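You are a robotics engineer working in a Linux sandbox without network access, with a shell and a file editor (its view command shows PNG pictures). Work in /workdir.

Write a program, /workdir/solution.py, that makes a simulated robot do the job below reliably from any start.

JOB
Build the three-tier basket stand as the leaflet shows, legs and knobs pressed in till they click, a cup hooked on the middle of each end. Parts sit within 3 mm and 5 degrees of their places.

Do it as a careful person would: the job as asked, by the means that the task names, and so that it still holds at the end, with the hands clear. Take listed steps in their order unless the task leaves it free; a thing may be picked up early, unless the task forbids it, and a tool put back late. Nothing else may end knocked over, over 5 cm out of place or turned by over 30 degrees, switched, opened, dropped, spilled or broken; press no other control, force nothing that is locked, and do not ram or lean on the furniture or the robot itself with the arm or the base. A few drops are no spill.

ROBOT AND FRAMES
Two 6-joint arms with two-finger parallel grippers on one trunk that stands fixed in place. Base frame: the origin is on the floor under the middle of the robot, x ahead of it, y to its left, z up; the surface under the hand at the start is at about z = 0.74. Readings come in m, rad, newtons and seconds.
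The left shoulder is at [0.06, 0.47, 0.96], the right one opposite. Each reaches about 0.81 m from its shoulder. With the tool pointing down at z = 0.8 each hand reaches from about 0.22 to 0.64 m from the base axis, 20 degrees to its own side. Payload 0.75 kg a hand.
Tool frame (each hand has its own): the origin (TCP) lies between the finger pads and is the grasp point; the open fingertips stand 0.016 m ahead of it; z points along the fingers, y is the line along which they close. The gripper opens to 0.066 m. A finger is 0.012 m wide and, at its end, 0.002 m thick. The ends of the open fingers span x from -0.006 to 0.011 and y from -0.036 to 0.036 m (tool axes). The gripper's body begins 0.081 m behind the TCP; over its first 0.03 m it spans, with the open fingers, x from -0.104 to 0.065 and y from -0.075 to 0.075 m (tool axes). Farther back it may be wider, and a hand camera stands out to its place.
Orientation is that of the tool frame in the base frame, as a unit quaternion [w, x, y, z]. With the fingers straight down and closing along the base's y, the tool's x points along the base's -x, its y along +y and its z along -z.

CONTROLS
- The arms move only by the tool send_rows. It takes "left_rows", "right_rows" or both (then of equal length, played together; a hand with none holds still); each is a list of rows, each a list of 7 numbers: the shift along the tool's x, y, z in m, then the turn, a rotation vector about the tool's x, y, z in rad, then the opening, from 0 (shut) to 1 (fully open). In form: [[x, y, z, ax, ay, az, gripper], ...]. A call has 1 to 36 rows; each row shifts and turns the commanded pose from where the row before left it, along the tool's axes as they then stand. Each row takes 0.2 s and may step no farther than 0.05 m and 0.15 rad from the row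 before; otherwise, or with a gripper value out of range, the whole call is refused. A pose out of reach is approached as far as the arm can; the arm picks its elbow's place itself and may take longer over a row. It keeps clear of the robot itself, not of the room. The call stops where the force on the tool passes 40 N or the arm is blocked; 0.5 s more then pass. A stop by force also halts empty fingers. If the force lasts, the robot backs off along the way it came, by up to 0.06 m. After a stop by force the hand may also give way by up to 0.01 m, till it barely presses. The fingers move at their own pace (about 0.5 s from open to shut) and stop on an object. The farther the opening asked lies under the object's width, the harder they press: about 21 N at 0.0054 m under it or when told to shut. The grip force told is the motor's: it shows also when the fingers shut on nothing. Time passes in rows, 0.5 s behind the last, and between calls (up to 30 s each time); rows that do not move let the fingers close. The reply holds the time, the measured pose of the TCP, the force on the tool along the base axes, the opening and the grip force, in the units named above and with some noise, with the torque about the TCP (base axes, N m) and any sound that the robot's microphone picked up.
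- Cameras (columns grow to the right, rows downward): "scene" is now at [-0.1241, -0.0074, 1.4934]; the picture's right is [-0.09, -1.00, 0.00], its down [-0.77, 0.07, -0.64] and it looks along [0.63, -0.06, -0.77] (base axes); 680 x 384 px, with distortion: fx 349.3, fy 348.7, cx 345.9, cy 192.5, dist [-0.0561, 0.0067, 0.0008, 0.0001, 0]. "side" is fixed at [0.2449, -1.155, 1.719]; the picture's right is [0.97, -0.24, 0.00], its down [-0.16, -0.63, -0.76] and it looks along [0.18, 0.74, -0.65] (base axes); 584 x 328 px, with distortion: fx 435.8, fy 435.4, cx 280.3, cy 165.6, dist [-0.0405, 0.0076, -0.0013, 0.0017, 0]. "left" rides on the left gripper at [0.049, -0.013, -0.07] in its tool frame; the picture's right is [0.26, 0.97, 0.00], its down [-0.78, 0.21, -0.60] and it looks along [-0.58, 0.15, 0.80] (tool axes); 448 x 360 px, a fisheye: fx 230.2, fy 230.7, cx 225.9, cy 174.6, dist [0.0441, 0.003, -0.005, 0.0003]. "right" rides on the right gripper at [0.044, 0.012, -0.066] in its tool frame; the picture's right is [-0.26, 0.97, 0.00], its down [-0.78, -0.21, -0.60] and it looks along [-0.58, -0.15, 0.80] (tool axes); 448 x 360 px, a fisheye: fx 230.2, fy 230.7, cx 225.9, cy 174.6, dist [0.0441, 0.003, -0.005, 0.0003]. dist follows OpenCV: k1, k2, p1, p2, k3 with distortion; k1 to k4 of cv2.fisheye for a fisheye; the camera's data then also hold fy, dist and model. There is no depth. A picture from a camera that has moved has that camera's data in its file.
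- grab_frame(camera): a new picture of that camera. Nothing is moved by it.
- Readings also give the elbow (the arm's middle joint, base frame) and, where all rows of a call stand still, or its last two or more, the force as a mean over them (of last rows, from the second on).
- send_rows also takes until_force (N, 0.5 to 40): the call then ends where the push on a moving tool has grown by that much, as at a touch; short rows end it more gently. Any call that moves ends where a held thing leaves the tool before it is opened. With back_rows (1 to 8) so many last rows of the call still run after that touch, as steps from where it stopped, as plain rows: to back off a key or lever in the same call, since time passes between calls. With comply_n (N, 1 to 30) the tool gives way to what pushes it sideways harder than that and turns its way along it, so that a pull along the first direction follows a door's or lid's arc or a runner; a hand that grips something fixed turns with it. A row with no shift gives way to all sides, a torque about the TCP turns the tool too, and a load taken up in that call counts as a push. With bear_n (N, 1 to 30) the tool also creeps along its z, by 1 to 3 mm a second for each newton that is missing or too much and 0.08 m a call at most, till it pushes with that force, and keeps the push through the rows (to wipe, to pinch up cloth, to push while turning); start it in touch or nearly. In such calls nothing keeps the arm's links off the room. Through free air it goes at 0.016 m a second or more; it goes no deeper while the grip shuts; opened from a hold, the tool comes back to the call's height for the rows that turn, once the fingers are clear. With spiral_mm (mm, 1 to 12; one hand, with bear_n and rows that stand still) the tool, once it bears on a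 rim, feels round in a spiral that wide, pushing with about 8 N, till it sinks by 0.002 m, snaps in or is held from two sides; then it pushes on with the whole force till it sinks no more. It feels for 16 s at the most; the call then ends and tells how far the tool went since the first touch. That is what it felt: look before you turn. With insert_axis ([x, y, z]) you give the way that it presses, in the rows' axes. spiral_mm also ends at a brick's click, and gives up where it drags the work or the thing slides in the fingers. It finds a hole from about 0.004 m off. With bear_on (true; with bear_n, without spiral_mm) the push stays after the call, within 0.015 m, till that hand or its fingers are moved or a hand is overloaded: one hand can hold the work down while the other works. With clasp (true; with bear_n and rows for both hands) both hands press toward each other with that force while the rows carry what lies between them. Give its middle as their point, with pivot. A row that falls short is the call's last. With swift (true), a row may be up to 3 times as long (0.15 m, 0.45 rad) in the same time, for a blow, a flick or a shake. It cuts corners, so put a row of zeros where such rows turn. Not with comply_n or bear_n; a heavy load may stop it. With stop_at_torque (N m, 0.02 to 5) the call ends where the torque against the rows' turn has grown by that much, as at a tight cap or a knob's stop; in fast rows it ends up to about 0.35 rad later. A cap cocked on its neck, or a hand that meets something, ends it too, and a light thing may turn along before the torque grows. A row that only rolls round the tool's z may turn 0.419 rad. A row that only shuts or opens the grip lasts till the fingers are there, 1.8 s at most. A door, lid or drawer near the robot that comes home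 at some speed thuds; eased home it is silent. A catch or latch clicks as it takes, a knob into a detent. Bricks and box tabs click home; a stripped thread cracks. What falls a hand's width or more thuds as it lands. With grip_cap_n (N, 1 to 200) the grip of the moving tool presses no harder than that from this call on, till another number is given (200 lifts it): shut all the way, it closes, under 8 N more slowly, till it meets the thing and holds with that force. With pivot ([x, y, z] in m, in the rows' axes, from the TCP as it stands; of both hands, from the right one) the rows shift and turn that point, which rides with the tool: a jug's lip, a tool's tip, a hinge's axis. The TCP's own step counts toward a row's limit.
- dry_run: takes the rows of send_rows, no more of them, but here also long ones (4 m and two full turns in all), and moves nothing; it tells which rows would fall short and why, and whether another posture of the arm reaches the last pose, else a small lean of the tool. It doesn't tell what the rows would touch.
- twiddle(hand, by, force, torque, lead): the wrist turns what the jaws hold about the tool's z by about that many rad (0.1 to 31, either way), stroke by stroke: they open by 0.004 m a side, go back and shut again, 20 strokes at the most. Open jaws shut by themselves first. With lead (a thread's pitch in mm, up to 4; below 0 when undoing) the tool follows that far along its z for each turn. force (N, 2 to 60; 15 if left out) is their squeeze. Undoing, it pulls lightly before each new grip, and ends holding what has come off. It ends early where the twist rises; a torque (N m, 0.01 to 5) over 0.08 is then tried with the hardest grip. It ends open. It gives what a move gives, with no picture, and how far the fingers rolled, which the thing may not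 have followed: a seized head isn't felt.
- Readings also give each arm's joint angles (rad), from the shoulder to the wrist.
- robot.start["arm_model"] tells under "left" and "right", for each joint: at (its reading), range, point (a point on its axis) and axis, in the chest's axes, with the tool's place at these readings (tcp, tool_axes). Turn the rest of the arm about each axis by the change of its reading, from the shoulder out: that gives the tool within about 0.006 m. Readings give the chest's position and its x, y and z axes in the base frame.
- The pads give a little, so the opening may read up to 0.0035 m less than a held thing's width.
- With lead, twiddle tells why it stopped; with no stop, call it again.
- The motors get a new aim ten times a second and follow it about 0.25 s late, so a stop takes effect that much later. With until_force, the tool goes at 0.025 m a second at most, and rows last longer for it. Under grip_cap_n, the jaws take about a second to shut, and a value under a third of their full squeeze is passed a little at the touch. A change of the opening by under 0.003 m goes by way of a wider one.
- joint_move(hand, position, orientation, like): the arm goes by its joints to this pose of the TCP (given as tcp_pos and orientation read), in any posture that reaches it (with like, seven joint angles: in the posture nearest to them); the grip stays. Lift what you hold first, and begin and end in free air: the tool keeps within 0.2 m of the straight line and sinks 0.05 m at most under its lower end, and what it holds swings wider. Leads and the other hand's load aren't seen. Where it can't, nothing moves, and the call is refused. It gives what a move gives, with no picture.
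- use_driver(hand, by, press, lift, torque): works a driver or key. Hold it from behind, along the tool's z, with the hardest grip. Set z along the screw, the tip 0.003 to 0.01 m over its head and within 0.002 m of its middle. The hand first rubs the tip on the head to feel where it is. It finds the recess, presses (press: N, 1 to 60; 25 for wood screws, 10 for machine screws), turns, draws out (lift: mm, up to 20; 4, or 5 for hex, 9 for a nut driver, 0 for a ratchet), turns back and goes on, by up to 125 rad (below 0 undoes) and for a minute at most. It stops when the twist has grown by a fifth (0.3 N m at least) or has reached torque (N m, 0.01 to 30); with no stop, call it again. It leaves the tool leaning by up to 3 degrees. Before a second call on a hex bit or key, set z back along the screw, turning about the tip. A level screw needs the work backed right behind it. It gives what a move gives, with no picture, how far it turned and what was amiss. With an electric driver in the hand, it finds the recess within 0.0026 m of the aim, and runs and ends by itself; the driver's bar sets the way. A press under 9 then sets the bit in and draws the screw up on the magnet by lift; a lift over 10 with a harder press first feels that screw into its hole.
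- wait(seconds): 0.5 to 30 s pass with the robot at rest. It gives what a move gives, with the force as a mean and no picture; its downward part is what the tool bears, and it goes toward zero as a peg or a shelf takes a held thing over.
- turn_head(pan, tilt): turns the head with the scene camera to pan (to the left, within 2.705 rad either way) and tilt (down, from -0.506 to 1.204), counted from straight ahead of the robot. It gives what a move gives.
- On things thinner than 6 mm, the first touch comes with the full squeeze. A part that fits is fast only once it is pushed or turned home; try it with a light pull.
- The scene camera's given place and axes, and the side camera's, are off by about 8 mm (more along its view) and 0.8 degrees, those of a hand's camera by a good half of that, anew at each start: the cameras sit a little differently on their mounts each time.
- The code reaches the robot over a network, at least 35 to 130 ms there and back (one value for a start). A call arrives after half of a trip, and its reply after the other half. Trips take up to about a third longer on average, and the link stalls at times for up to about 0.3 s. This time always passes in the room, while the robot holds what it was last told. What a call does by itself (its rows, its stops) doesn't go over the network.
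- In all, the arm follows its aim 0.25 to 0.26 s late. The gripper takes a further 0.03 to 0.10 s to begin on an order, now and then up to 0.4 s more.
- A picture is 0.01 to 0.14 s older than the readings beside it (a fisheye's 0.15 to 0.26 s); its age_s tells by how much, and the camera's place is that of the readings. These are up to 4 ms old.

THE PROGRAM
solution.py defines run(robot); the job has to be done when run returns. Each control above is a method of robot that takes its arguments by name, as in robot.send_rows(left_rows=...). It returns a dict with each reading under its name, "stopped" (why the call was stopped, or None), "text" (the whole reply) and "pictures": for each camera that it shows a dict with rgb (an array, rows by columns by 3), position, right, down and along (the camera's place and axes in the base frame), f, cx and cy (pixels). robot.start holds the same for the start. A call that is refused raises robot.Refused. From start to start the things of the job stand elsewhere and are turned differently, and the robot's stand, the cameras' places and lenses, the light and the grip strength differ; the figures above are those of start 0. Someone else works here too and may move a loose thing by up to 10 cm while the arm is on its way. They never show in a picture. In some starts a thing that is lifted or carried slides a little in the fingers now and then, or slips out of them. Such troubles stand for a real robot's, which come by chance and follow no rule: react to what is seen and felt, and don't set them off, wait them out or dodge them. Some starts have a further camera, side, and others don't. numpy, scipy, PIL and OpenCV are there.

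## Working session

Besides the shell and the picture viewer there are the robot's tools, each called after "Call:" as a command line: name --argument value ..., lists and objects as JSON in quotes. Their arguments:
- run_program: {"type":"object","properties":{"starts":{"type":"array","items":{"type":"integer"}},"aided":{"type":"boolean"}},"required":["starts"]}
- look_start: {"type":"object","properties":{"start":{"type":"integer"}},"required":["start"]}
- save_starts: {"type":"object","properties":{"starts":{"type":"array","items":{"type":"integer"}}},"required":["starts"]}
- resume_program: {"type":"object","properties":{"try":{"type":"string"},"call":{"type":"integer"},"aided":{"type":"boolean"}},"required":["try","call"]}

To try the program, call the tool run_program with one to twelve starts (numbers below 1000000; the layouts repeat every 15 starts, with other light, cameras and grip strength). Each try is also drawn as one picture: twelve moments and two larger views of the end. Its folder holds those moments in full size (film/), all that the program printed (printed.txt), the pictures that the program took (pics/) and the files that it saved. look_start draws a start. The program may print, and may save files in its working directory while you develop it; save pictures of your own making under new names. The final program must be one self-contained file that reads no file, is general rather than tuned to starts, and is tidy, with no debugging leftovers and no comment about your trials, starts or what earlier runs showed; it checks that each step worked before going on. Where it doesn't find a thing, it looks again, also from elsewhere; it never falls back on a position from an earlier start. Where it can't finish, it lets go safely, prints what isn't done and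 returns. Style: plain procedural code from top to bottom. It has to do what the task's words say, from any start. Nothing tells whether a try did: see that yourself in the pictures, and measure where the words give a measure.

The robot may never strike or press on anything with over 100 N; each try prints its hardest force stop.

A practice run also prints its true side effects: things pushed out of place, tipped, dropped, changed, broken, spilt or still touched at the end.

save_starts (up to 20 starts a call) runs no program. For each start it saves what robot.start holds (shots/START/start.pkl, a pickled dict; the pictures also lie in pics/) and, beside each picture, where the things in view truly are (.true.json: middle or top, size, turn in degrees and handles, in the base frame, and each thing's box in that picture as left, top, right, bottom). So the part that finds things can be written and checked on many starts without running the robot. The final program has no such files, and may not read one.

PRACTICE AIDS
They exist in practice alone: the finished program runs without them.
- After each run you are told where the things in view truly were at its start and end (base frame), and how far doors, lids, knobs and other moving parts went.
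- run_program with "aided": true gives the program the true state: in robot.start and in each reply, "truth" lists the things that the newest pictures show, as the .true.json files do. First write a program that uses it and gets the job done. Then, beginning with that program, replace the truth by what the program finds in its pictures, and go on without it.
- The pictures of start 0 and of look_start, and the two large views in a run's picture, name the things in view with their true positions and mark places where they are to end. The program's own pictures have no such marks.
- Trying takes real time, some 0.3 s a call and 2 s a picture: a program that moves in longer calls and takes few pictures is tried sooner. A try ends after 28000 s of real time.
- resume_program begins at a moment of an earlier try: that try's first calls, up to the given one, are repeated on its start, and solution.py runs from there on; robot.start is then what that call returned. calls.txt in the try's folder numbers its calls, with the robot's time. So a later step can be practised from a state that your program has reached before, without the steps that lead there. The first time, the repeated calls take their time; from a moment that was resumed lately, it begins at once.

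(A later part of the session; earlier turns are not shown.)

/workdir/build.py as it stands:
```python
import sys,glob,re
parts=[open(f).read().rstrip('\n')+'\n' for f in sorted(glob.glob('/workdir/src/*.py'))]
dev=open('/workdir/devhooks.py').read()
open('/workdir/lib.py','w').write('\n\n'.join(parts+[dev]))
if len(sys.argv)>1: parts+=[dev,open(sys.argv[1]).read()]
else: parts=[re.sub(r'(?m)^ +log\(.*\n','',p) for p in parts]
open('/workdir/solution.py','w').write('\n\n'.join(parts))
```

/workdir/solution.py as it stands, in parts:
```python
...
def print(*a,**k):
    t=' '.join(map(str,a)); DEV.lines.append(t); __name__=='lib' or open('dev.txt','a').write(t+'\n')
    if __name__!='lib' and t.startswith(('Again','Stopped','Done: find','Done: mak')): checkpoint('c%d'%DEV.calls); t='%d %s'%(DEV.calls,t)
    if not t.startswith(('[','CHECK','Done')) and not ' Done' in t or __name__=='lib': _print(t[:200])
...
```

Call:
run_program --starts '[149,151,153,154,156,157]' --aided true

```text
start 149: the program ran to its end; ended at 753 s after 435 calls; force stops 0; side effects: none; picture: runs/073_start149/film.png
truly, at the start (base frame, m): yellow tier basket middle [0.423, 0.171, 0.766], turned -104.0 degrees; green tier basket middle [0.429, -0.396, 0.766], turned 105.0 degrees; hook-on cup middle [0.66, -0.56, 0.762], turned 134.0 degrees; hook-on cup middle [0.596, 0.289, 0.768], turned 150.0 degrees; push-in leg middle [0.565, 0.035, 0.793], turned -90.0 degrees; push-in leg middle [0.565, 0.082, 0.793], turned -90.0 degrees; push-in leg middle [0.565, 0.129, 0.793], turned -90.0 degrees; push-in leg middle [0.565, 0.176, 0.793], turned -90.0 degrees; push-in leg middle [0.565, -0.255, 0.793], turned -90.0 degrees; push-in leg middle [0.565,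 -0.302, 0.793], turned -90.0 degrees; push-in leg middle [0.565, -0.349, 0.793], turned -90.0 degrees; push-in leg middle [0.565, -0.396, 0.793], turned -90.0 degrees; corner knob middle [0.599, -0.129, 0.764], turned 146.0 degrees; corner knob middle [0.312, -0.233, 0.764], turned -170.0 degrees; corner knob middle [0.358, 0.023, 0.764], turned 45.0 degrees; corner knob middle [0.293, -0.337, 0.755], turned -116.0 degrees
truly, at the end (base frame, m): yellow tier basket middle [0.503, -0.1, 0.862], turned -90.0 degrees; green tier basket middle [0.429, -0.396, 0.766], turned 105.0 degrees; hook-on cup middle [0.66, -0.56, 0.762], turned 134.0 degrees; hook-on cup middle [0.597, 0.29, 0.768], turned 151.0 degrees; push-in leg middle [0.564, -0.01, 0.815], turned -119.0 degrees; push-in leg middle [0.443, -0.01, 0.815], turned -80.0 degrees; push-in leg middle [0.564, -0.01, 0.91], turned -140.0 degrees; push-in leg middle [0.443, -0.009, 0.91], turned -88.0 degrees; push-in leg middle [0.563, -0.191, 0.815], turned 23.0 degrees; push-in leg middle [0.442, -0.191, 0.815], turned -102.0 degrees; push-in leg middle [0.442, -0.19, 0.91], turned -40.0 degrees; push-in leg middle [0.563, -0.191, 0.91], turned -120.0 degrees; corner knob middle [0.56, -0.53, 0.755], turned -173.0 degrees; corner knob middle [0.312, -0.233, 0.764], turned -170.0 degrees; corner knob middle [0.358, 0.023, 0.764], turned 45.0 degrees; corner knob middle [0.293, -0.337, 0.755], turned -116.0 degrees
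FAKE leg 3 110
127 Again, since the leg missed its hole.
FAKE leg 0 190
FAKE leg 1 295
STANDS leg False [-2.6  5.3  7.9] 311
313 Again, since the leg didn't click.
FAKE leg 2 374
389 Again, since the leg missed its hole.
end call 435 t 752.7 cpu 80 MB 303

start 151: the program ran to its end; ended at 721 s after 430 calls; force stops 0; side effects: none; picture: runs/073_start151/film.png
truly, at the start (base frame, m): yellow tier basket middle [0.41, 0.145, 0.766], turned -90.0 degrees; green tier basket middle [0.392, -0.332, 0.766], turned 12.0 degrees; hook-on cup middle [0.557, -0.58, 0.762], turned -173.0 degrees; hook-on cup middle [0.548, 0.298, 0.767], turned -43.0 degrees; push-in leg middle [0.565, 0.035, 0.793], turned -90.0 degrees; push-in leg middle [0.565, 0.082, 0.793], turned -90.0 degrees; push-in leg middle [0.565, 0.129, 0.793], turned -90.0 degrees; push-in leg middle [0.565, 0.176, 0.793], turned -90.0 degrees; push-in leg middle [0.565, -0.255, 0.793], turned -90.0 degrees; push-in leg middle [0.565, -0.302, 0.793], turned -90.0 degrees; push-in leg middle [0.565, -0.349, 0.793], turned -90.0 degrees; push-in leg middle [0.565, -0.396, 0.793], turned -90.0 degrees; corner knob middle [0.35, -0.105, 0.764], turned 98.0 degrees; corner knob middle [0.303, 0.129, 0.755], turned 156.0 degrees; corner knob middle [0.294, -0.065, 0.755], turned 50.0 degrees; corner knob middle [0.378, -0.142, 0.764], turned 16.0 degrees
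truly, at the end (base frame, m): yellow tier basket middle [0.506, -0.114, 0.862], turned -90.0 degrees; green tier basket middle [0.392, -0.332, 0.766], turned 12.0 degrees; hook-on cup middle [0.557, -0.58, 0.762], turned -173.0 degrees; hook-on cup middle [0.548, 0.298, 0.767], turned -44.0 degrees; push-in leg middle [0.566, -0.024, 0.815], turned -90.0 degrees; push-in leg middle [0.445, -0.024, 0.815], turned -61.0 degrees; push-in leg middle [0.445, -0.024, 0.91], turned -109.0 degrees; push-in leg middle [0.566, -0.024, 0.91], turned -59.0 degrees; push-in leg middle [0.445, -0.205, 0.815], turned -111.0 degrees; push-in leg middle [0.566, -0.205, 0.815], turned -151.0 degrees; push-in leg middle [0.567, -0.205, 0.91], turned 19.0 degrees; push-in leg middle [0.446, -0.205, 0.91], turned -49.0 degrees; corner knob middle [0.35, -0.105, 0.764], turned 98.0 degrees; corner knob middle [0.303, 0.129, 0.755], turned 156.0 degrees; corner knob middle [0.294, -0.065, 0.755], turned 50.0 degrees; corner knob middle [0.378, -0.142, 0.764], turned 17.0 degrees
FAKE leg 2 87
103 Again, since the leg missed its hole.
FAKE leg 3 164
STANDS leg False [-8.7 -4.9  4.2] 180
182 Again, since the leg didn't click.
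FAKE leg 0 286
302 Again, since the leg missed its hole.
FAKE leg 1 368
384 Again, since the leg missed its hole.
end call 430 t 721.3 cpu 83 MB 301

start 153: the program ran to its end; ended at 735 s after 453 calls; force stops 0; side effects: none; picture: runs/073_start153/film.png
truly, at the start (base frame, m): yellow tier basket middle [0.418, 0.218, 0.766], turned 81.0 degrees; green tier basket middle [0.41, -0.353, 0.766], turned 139.0 degrees; hook-on cup middle [0.615, -0.459, 0.762], turned -48.0 degrees; hook-on cup middle [0.675, 0.354, 0.762], turned -82.0 degrees; push-in leg middle [0.565, 0.085, 0.793], turned -90.0 degrees; push-in leg middle [0.565, 0.132, 0.793], turned -90.0 degrees; push-in leg middle [0.565, 0.179, 0.793], turned -90.0 degrees; push-in leg middle [0.565, 0.226, 0.793], turned -90.0 degrees; push-in leg middle [0.565, -0.205, 0.793], turned -90.0 degrees; push-in leg middle [0.565, -0.252, 0.793], turned -90.0 degrees; push-in leg middle [0.565, -0.299, 0.793], turned -90.0 degrees; push-in leg middle [0.565, -0.346, 0.793], turned -90.0 degrees; corner knob middle [0.299, 0.166, 0.755], turned 67.0 degrees; corner knob middle [0.331, 0.066, 0.764], turned -176.0 degrees; corner knob middle [0.3, 0.117, 0.755], turned -5.0 degrees; corner knob middle [0.608, -0.057, 0.764], turned -64.0 degrees
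truly, at the end (base frame, m): yellow tier basket middle [0.506, -0.067, 0.862], turned 89.0 degrees; green tier basket middle [0.41, -0.353, 0.766], turned 139.0 degrees; hook-on cup middle [0.615, -0.459, 0.762], turned -48.0 degrees; hook-on cup middle [0.675, 0.354, 0.762], turned -82.0 degrees; push-in leg middle [0.569, 0.023, 0.815], turned -131.0 degrees; push-in leg middle [0.448, 0.025, 0.815], turned -63.0 degrees; push-in leg middle [0.448, 0.025, 0.91], turned -90.0 degrees; push-in leg middle [0.569, 0.023, 0.91], turned -61.0 degrees; push-in leg middle [0.444, -0.156, 0.815], turned -120.0 degrees; push-in leg middle [0.565, -0.158, 0.815], turned -112.0 degrees; push-in leg middle [0.565, -0.158, 0.91], turned 9.0 degrees; push-in leg middle [0.444, -0.156, 0.91], turned -41.0 degrees; corner knob middle [0.299, 0.166, 0.755], turned 67.0 degrees; corner knob middle [0.331, 0.066, 0.764], turned -176.0 degrees; corner knob middle [0.3, 0.117, 0.755], turned -5.0 degrees; corner knob middle [0.349, -0.191, 0.764], turned -143.0 degrees
FAKE leg 2 139
STANDS leg False [11.9 -3.   3.6] 153
155 Again, since the leg didn't click.
FAKE leg 3 223
STANDS leg False [-10.3  14.3   6.5] 242
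244 Again, since the leg didn't click.
FAKE leg 0 344
359 Again, since the leg missed its hole.
FAKE leg 1 419
436 Again, since the leg missed its hole.
end call 453 t 735.0 cpu 80 MB 302

start 154: the program ran to its end; ended at 736 s after 456 calls; force stops 0; side effects: none; picture: runs/073_start154/film.png
truly, at the start (base frame, m): yellow tier basket middle [0.36, 0.095, 0.766], turned -90.0 degrees; green tier basket middle [0.308, -0.488, 0.766], turned -90.0 degrees; hook-on cup middle [0.542, -0.593, 0.762], turned 23.0 degrees; hook-on cup middle [0.517, 0.209, 0.771], turned -67.0 degrees; push-in leg middle [0.515, -0.015, 0.793], turned -90.0 degrees; push-in leg middle [0.515, 0.032, 0.793], turned -90.0 degrees; push-in leg middle [0.515, 0.079, 0.793], turned -90.0 degrees; push-in leg middle [0.515, 0.126, 0.793], turned -90.0 degrees; push-in leg middle [0.515, -0.305, 0.793], turned -90.0 degrees; push-in leg middle [0.515, -0.352, 0.793], turned -90.0 degrees; push-in leg middle [0.515, -0.399, 0.793], turned -90.0 degrees; push-in leg middle [0.515, -0.446, 0.793], turned -90.0 degrees; corner knob middle [0.46, 0.067, 0.764], turned -117.0 degrees; corner knob middle [0.263, -0.114, 0.764], turned 16.0 degrees; corner knob middle [0.467, -0.384, 0.764], turned 4.0 degrees; corner knob middle [0.336, -0.125, 0.764], turned -16.0 degrees
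truly, at the end (base frame, m): yellow tier basket middle [0.419, -0.162, 0.862], turned -107.0 degrees; green tier basket middle [0.308, -0.488, 0.766], turned -90.0 degrees; hook-on cup middle [0.542, -0.593, 0.762], turned 23.0 degrees; hook-on cup middle [0.517, 0.208, 0.771], turned -67.0 degrees; push-in leg middle [0.504, -0.092, 0.815], turned -173.0 degrees; push-in leg middle [0.388, -0.058, 0.815], turned -88.0 degrees; push-in leg middle [0.388, -0.058, 0.91], turned -105.0 degrees; push-in leg middle [0.503, -0.093, 0.91], turned -86.0 degrees; push-in leg middle [0.452, -0.266, 0.815], turned -27.0 degrees; push-in leg middle [0.336, -0.231, 0.815], turned -156.0 degrees; push-in leg middle [0.451, -0.266, 0.91], turned 13.0 degrees; push-in leg middle [0.335, -0.231, 0.91], turned -29.0 degrees; corner knob middle [0.46, 0.067, 0.764], turned -118.0 degrees; corner knob middle [0.263, -0.114, 0.764], turned 15.0 degrees; corner knob middle [0.467, -0.384, 0.764], turned 4.0 degrees; corner knob middle [0.336, -0.125, 0.764], turned -16.0 degrees
FAKE leg 3 116
132 Again, since the leg missed its hole.
152 Again, since the leg missed its hole.
FAKE leg 0 217
306 Again, since the leg missed its hole.
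FAKE leg 1 340
STANDS leg False [-4.3 -3.3  3.7] 354
356 Again, since the leg didn't click.
FAKE leg 2 421
STANDS leg False [15.   9.6  4.8] 436
438 Again, since the leg didn't click.
end call 456 t 735.8 cpu 79 MB 300

start 156: the program ran to its end; ended at 718 s after 436 calls; force stops 0; side effects: none; picture: runs/073_start156/film.png
truly, at the start (base frame, m): yellow tier basket middle [0.346, 0.241, 0.766], turned -168.0 degrees; green tier basket middle [0.297, -0.367, 0.766], turned 90.0 degrees; hook-on cup middle [0.5, -0.429, 0.771], turned -22.0 degrees; hook-on cup middle [0.643, 0.283, 0.762], turned 125.0 degrees; push-in leg middle [0.515, 0.085, 0.793], turned -90.0 degrees; push-in leg middle [0.515, 0.132, 0.793], turned -90.0 degrees; push-in leg middle [0.515, 0.179, 0.793], turned -90.0 degrees; push-in leg middle [0.515, 0.226, 0.793], turned -90.0 degrees; push-in leg middle [0.515, -0.205, 0.793], turned -90.0 degrees; push-in leg middle [0.515, -0.252, 0.793], turned -90.0 degrees; push-in leg middle [0.515, -0.299, 0.793], turned -90.0 degrees; push-in leg middle [0.515, -0.346, 0.793], turned -90.0 degrees; corner knob middle [0.399, 0.068, 0.764], turned 28.0 degrees; corner knob middle [0.467, -0.276, 0.764], turned -53.0 degrees; corner knob middle [0.559, 0.119, 0.764], turned -99.0 degrees; corner knob middle [0.401, -0.375, 0.764], turned 115.0 degrees
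truly, at the end (base frame, m): yellow tier basket middle [0.456, -0.069, 0.862], turned 89.0 degrees; green tier basket middle [0.297, -0.367, 0.766], turned 90.0 degrees; hook-on cup middle [0.5, -0.43, 0.771], turned -22.0 degrees; hook-on cup middle [0.643, 0.283, 0.762], turned 125.0 degrees; push-in leg middle [0.518, 0.021, 0.815], turned -51.0 degrees; push-in leg middle [0.397, 0.023, 0.815], turned -62.0 degrees; push-in leg middle [0.397, 0.023, 0.91], turned -112.0 degrees; push-in leg middle [0.518, 0.021, 0.91], turned -51.0 degrees; push-in leg middle [0.516, -0.16, 0.815], turned -10.0 degrees; push-in leg middle [0.395, -0.158, 0.815], turned -112.0 degrees; push-in leg middle [0.394, -0.158, 0.91], turned -111.0 degrees; push-in leg middle [0.515, -0.16, 0.91], turned -151.0 degrees; corner knob middle [0.399, 0.068, 0.764], turned 28.0 degrees; corner knob middle [0.467, -0.276, 0.764], turned -53.0 degrees; corner knob middle [0.559, 0.119, 0.764], turned -99.0 degrees; corner knob middle [0.401, -0.375, 0.764], turned 115.0 degrees
FAKE leg 2 132
FAKE leg 3 202
STANDS leg False [-7.1 11.2  5.1] 219
221 Again, since the leg didn't click.
FAKE leg 0 322
339 Again, since the leg missed its hole.
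FAKE leg 1 402
419 Again, since the leg missed its hole.
end call 436 t 718.3 cpu 91 MB 299

start 157: the program ran to its end; ended at 1060 s after 559 calls; force stops 0; side effects: none; picture: runs/073_start157/film.png
truly, at the start (base frame, m): yellow tier basket middle [0.403, 0.351, 0.766], turned -103.0 degrees; green tier basket middle [0.41, -0.265, 0.766], turned -90.0 degrees; hook-on cup middle [0.476, -0.464, 0.762], turned -29.0 degrees; hook-on cup middle [0.545, 0.353, 0.771], turned -71.0 degrees; push-in leg middle [0.565, 0.135, 0.793], turned -90.0 degrees; push-in leg middle [0.565, 0.182, 0.793], turned -90.0 degrees; push-in leg middle [0.565, 0.229, 0.793], turned -90.0 degrees; push-in leg middle [0.565, 0.276, 0.793], turned -90.0 degrees; push-in leg middle [0.565, -0.155, 0.793], turned -90.0 degrees; push-in leg middle [0.565, -0.202, 0.793], turned -90.0 degrees; push-in leg middle [0.565, -0.249, 0.793], turned -90.0 degrees; push-in leg middle [0.565, -0.296, 0.793], turned -90.0 degrees; corner knob middle [0.365, 0.194, 0.764], turned 115.0 degrees; corner knob middle [0.315, 0.072, 0.764], turned -18.0 degrees; corner knob middle [0.399, 0.063, 0.764], turned -30.0 degrees; corner knob middle [0.397, 0.105, 0.764], turned -169.0 degrees
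truly, at the end (base frame, m): yellow tier basket middle [0.498, -0.021, 0.862], turned 89.0 degrees; green tier basket middle [0.41, -0.265, 0.766], turned -90.0 degrees; hook-on cup middle [0.476, -0.464, 0.762], turned -29.0 degrees; hook-on cup middle [0.545, 0.353, 0.771], turned -71.0 degrees; push-in leg middle [0.439, 0.071, 0.815], turned -71.0 degrees; push-in leg middle [0.439, 0.07, 0.91], turned -145.0 degrees; push-in leg middle [0.56, 0.068, 0.91], turned -72.0 degrees; push-in leg middle [0.436, -0.11, 0.815], turned -94.0 degrees; push-in leg middle [0.557, -0.113, 0.815], turned -111.0 degrees; push-in leg middle [0.436, -0.111, 0.91], turned -70.0 degrees; push-in leg middle [0.557, -0.113, 0.91], turned -111.0 degrees; corner knob middle [0.365, 0.194, 0.764], turned 115.0 degrees; corner knob middle [0.315, 0.072, 0.764], turned -18.0 degrees; corner knob middle [0.399, 0.063, 0.764], turned -30.0 degrees; corner knob middle [0.397, 0.105, 0.764], turned -169.0 degrees
FAKE leg 1 87
STANDS leg False [-4.5 -4.3  7.2] 107
109 Again, since the leg didn't click.
FAKE leg 2 173
190 Again, since the leg missed its hole.
284 Again, since the left arm was stopped: stopped in row 10 (left hand): the held thing left the tool; the commanded pose is now the measured one.
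FAKE leg 3 313
435 Again, since the left arm was stopped: stopped in row 10 (left hand): the held thing left the tool; the commanded pose is now the measured one.
FAKE leg 0 464
end call 559 t 1060.3 cpu 190 MB 300
```

```bash
cd /workdir && ls && python3 build.py && python3 unused.py; wc -l solution.py; grep -n "pickle\|log(\|truth\|open(" solution.py | head; awk 'length>130' solution.py | wc -l; diff <(cat old/v067/solution.py) solution.py
```

```text
__pycache__
an1.py
build.py
callmap.py
dev.py
devhooks.py
drop.py
dry.sh
edit.py
exp1.py
exp10.py
exp11.py
exp12.py
exp13.py
exp14.py
exp15.py
exp16.py
exp17.py
exp18.py
exp19.py
exp2.py
exp20.py
exp21.py
exp22.py
exp3.py
exp4.py
exp5.py
exp6.py
exp7.py
exp8.py
exp9.py
full.py
kin.py
lib.py
mont.py
off.py
old
pics
probe.py
probe2.py
replay.py
runs
sheet.py
shots
solution.py
src
start0
t1.py
t2.py
t3.py
t4.py
t5.py
t6.py
t7.py
t8.py
t9.py
t_144.py
t_145.py
t_145b.py
t_154.py
t_154b.py
t_bad.py
t_cup.py
t_dry.py
t_fall.py
t_hand.py
t_hand2.py
t_hand3.py
t_hand4.py
t_hand5.py
t_hand6.py
t_hand_data.py
t_mc.py
t_reloc.py
t_st.py
t_stir.py
t_survey.py
t_top.py
tmp
unused.py
vis.py
unused top ['run']
dups []
begin shadows {'robot'}
solid UNDEFINED {'hollow'}
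run shadows {'robot'}
long lines 0 of 2316 129
2316 solution.py
1081:        image = cv2.GaussianBlur(np.log(picture["rgb"] + np.float32(25)), (0, 0), 0.8)
0
1717c1717
<     """The pose in the tool at which the hand's own picture shows the held basket; else the one that it had."""
---
>     """The pose in the tool at which the hand's own picture shows the held basket, or None."""
1725c1725
<     return arm.in_hand
---
>     return None
1729c1729
<     """The pose in the tool at which the hand's own picture shows the held part; else the one that it had."""
---
>     """The pose in the tool at which the hand's own picture shows the held part, or None."""
1730a1731,1733
>     slip, turns = 0.012, [0]
>     if kind == "leg":
>         slip, turns, picture["opening"] = 0.025, np.arange(-9, 10) * 0.08, arm.grasp.width + 0.004
1733c1736
<     steps, found = lattice([-0.001, -0.0015, -0.012], [0.001, 0.0015, 0.004], 0.0005) * [2, 1, 1], []
---
>     steps, found = lattice([-0.001, -0.0015, -slip], [0.001, 0.0015, 0.004], 0.0005) * [2, 1, 1], []
1736c1739
<     for turn in [0] if kind == "knob" else np.arange(-4, 5) * 0.08:
---
>     for turn in turns:
1743c1746
<     return inv(tool) @ pose if score > 0.3 else arm.in_hand
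---
>     return inv(tool) @ pose if score > 0.3 else None
1747c1750
<     """Measures whether the held part has slid or turned in the fingers."""
---
>     """Measures whether the held part has slid or turned in the fingers. False if the hand's picture doesn't show that."""
1750,1751c1753,1756
<     if not arm.grasp.rough:
<         arm.in_hand = basket_in_hand(arm) if arm.held.kind == "basket" else small_part_in_hand(arm)
---
>     pose = None if arm.grasp.rough else basket_in_hand(arm) if arm.held.kind == "basket" else small_part_in_hand(arm)
>     if pose is not None:
>         arm.in_hand = pose
>     return pose is not None
2019a2025,2031
> def stands_upright(arm, place):
>     """Whether the hand's picture shows the held leg upright in its tube, so that it stays there when the fingers open."""
>     seen = check_load(arm)
>     pose = true_pose(arm) @ arm.in_hand
>     return seen and lean(pose) < 0.08 and apart(pose, place) < 0.01
> 
> 
2044c2056
<         elif not press_home(arm):
---
>         elif not press_home(arm) and (part.kind == "knob" or stands_upright(arm, seat(basket, corner))):
```

```bash
cd /workdir && cat tmp/cups.py; ls runs | tail -20; ls old
```

```text
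import numpy as np
D={147:([(.563,-.021),(.436,-.198),(.557,-.202),(.442,-.017)],[(.496,-.225),(.503,.005)]),
148:([(.504,.029),(.387,-.155),(.508,-.152),(.383,.026)],[(.448,-.178),(.443,.052)]),
149:([(.558,-.198),(.436,-.018),(.557,-.017),(.437,-.199)],[(.497,-.223),(.498,.007)]),
150:([(.444,-.018),(.441,-.199),(.565,-.02),(.562,-.201)],[(.502,-.224),(.504,.006)]),
151:([(.439,-.198),(.561,-.018),(.44,-.017),(.56,-.199)],[(.499,-.223),(.499,.007)]),
152:([(.44,-.196),(.561,-.197),(.441,-.015),(.562,-.016)],[(.5,-.221),(.501,.009)]),
153:([(.441,.031),(.436,-.15),(.561,.028),(.557,-.153)],[(.496,-.176),(.501,.054)]),
154:([(.51,-.066),(.389,-.067),(.512,-.247),(.391,-.248)],[(.452,-.272),(.45,-.042)]),
155:([(.435,-.102),(.436,.079),(.557,.078),(.556,-.103)],[(.494,-.127),(.497,.103)]),
156:([(.388,.029),(.509,-.152),(.509,.029),(.388,-.152)],[(.448,-.177),(.447,.053)]),
157:([(.439,.078),(.439,-.103),(.56,-.103),(.56,.078)],[(.5,-.127),(.5,.103)]),
158:([(.509,-.062),(.515,-.243),(.394,-.247),(.388,-.067)],[(.455,-.27),(.447,-.04)])}
for s,(k,c) in D.items():
    k=np.array(k);m=k.mean(0);u=k[k[:,1]>m[1]].mean(0)-m;u/=np.linalg.norm(u)
    print(s,[round(1000*float(np.linalg.norm(np.array(p)-(m+sg*.115*u))),1) for p,sg in zip(c,(-1,1))])
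067_start154
067_start155
067_start156
067_start157
067_start158
068_start154
069_start154
070_start154
072_start147
072_start148
072_start150
072_start153
072_start154
072_start155
073_start149
073_start151
073_start153
073_start154
073_start156
073_start157
t1.py
t10.py
t11.py
t12.py
t13.py
t14.py
t15.py
t2.py
t3.py
t4.py
t5.py
t6.py
t7.py
t8.py
t9.py
v029
v032
v034
v035
v050
v051
v051pre
v053
v055
v056
v058
v060
v064
v067
```

```bash
cd /workdir && mkdir -p old/v074 && cp solution.py old/v074/ && cp -r src old/v074/ && python3 -c "import solution; print('ok')" && sed -n 1715,1760p solution.py && sed -n 2015,2075p solution.py
```

```text
ok

def basket_in_hand(arm):
    """The pose in the tool at which the hand's own picture shows the held basket, or None."""
    sighting = see_basket(snap(arm), arm.held.colour, true_pose(arm) @ arm.in_hand)
    if sighting is not None and sighting.count[0] > 15:
        pose = arm.mount @ sighting.pose
        slid = (inv(pose) - inv(arm.in_hand))[:3, 3]
        between_fingers = abs((pose @ inv(arm.gripped))[1, 3]) < 0.005
        if between_fingers and (trusted(sighting) or np.all(abs(slid) < [0.006, 0.006, 0.016])):
            return pose
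    return None


def small_part_in_hand(arm):
    """The pose in the tool at which the hand's own picture shows the held part, or None."""
    picture, kind, tool = snap(arm), arm.held.kind, true_pose(arm)
    slip, turns = 0.012, [0]
    if kind == "leg":
        slip, turns, picture["opening"] = 0.025, np.arange(-9, 10) * 0.08, arm.grasp.width + 0.004
    outward = unit(np.cross(EZ, tool[:3, 1]))
    axes = frame(np.c_[-outward, tool[:3, 1], np.cross(tool[:3, 1], outward)], app(tool, arm.grasp.at))
    steps, found = lattice([-0.001, -0.0015, -slip], [0.001, 0.0015, 0.004], 0.0005) * [2, 1, 1], []
    oddness = np.linalg.norm(steps * [16, 8, 8], axis=1)
    steps, oddness = steps[oddness.argsort()] @ axes[:3, :3].T, np.sort(oddness)
    for turn in turns:
        turned = axes @ frame(rot_y(turn)) @ inv(axes) @ tool @ arm.gripped
        merits = agreement([picture], kind, [moved(turned, step) for step in steps], []) - oddness - 0.11 * (turn != 0)
        found.append((merits.max(), turn, moved(turned, steps[merits.argmax()])))
    _, turn, pose = max(found, key=lambda f: f[0])
    pose = refine([picture], kind, pose, [], [0.0002, 0.001, 0.001, 0.002, 0.02 if turn else 0.002, 0.005], axes)
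    score = agreement([picture], kind, [pose], [])[0]
    return inv(tool) @ pose if score > 0.3 else None


def check_load(arm):
    """Measures whether the held part has slid or turned in the fingers. False if the hand's picture doesn't show that."""
    if not holding(arm):
        raise Setback("the %s has slipped out" % arm.held.name)
    pose = None if arm.grasp.rough else basket_in_hand(arm) if arm.held.kind == "basket" else small_part_in_hand(arm)
    if pose is not None:
        arm.in_hand = pose
    return pose is not None


def let_go(arm, pose, force=0):
    """Opens the hand round a part that has come to that pose, still bearing down with the force, and draws the hand back."""
    """Bears down ever harder on the held part. True if it has clicked."""
    q = arm.q
    for force in (4, 8, 12):
        if "snap" not in heard:
            press(arm, q, force)
    if "snap" not in heard:
        relax(arm)
    return "snap" in heard


def stands_upright(arm, place):
    """Whether the hand's picture shows the held leg upright in its tube, so that it stays there when the fingers open."""
    seen = check_load(arm)
    pose = true_pose(arm) @ arm.in_hand
    return seen and lean(pose) < 0.08 and apart(pose, place) < 0.01


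def grip_higher(arm):
    """Takes hold anew of a part that stands in a tube, so that it straightens and the fingertips clear the rim."""
    pose = true_pose(arm) @ arm.in_hand
    set_grip(arm, arm.opening + 0.008)
    slide(arm, moved(true_pose(arm), 0.003 * EZ), free=False)
    set_grip(arm, 0)
    arm.in_hand = arm.gripped = inv(true_pose(arm)) @ pose
    if not holding(arm):
        slide(arm, backed(true_pose(arm), 0.05))
        raise Setback("the %s has slipped out" % arm.held.name)


def press_in(arm, basket, corner):
    """Presses the held leg or knob into a basket's tube till it clicks."""
    part = arm.held
    if "snap" not in heard:
        locate_basket(arm, basket, app(basket.pose, TUBES[corner] * 0.5))
        travel(arm, moved(pose_to_set(arm, seat(basket, corner)), 0.028 * EZ))
        check_load(arm)
        goal = pose_to_set(arm, seat(basket, corner))
        line_up(arm, moved(goal, 0.015 * EZ), EZ, arm.in_hand[:3, 3])
        entered = sink(arm, moved(goal, 0.002 * EZ), 3)
        if not entered:
            relax(arm)
        elif not press_home(arm) and (part.kind == "knob" or stands_upright(arm, seat(basket, corner))):
            grip_higher(arm)
            press_home(arm)
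        if "snap" not in heard:
            slide(arm, moved(true_pose(arm), 0.014 * EZ))
            if "snap" not in heard:
                raise Setback("the %s %s" % (part.name, "didn't click" if entered else "missed its hole"))
            advance(arm, goal)
    leave_clicked(arm, seat(basket, corner))


def highest_tube(pose, place):
    """How far the highest of a basket's tubes is above its place."""
    return (app(pose, TUBES) - app(place, TUBES))[:, 2].max()


def stack(arm, lower):
    """Sets the held basket on the legs that stand in the lower one; puts it back if it misses one."""
    basket, place = arm.held, moved(lower.pose, TIER * EZ)
    travel(arm, moved(pose_to_set(arm, place), 0.04 * EZ))
```

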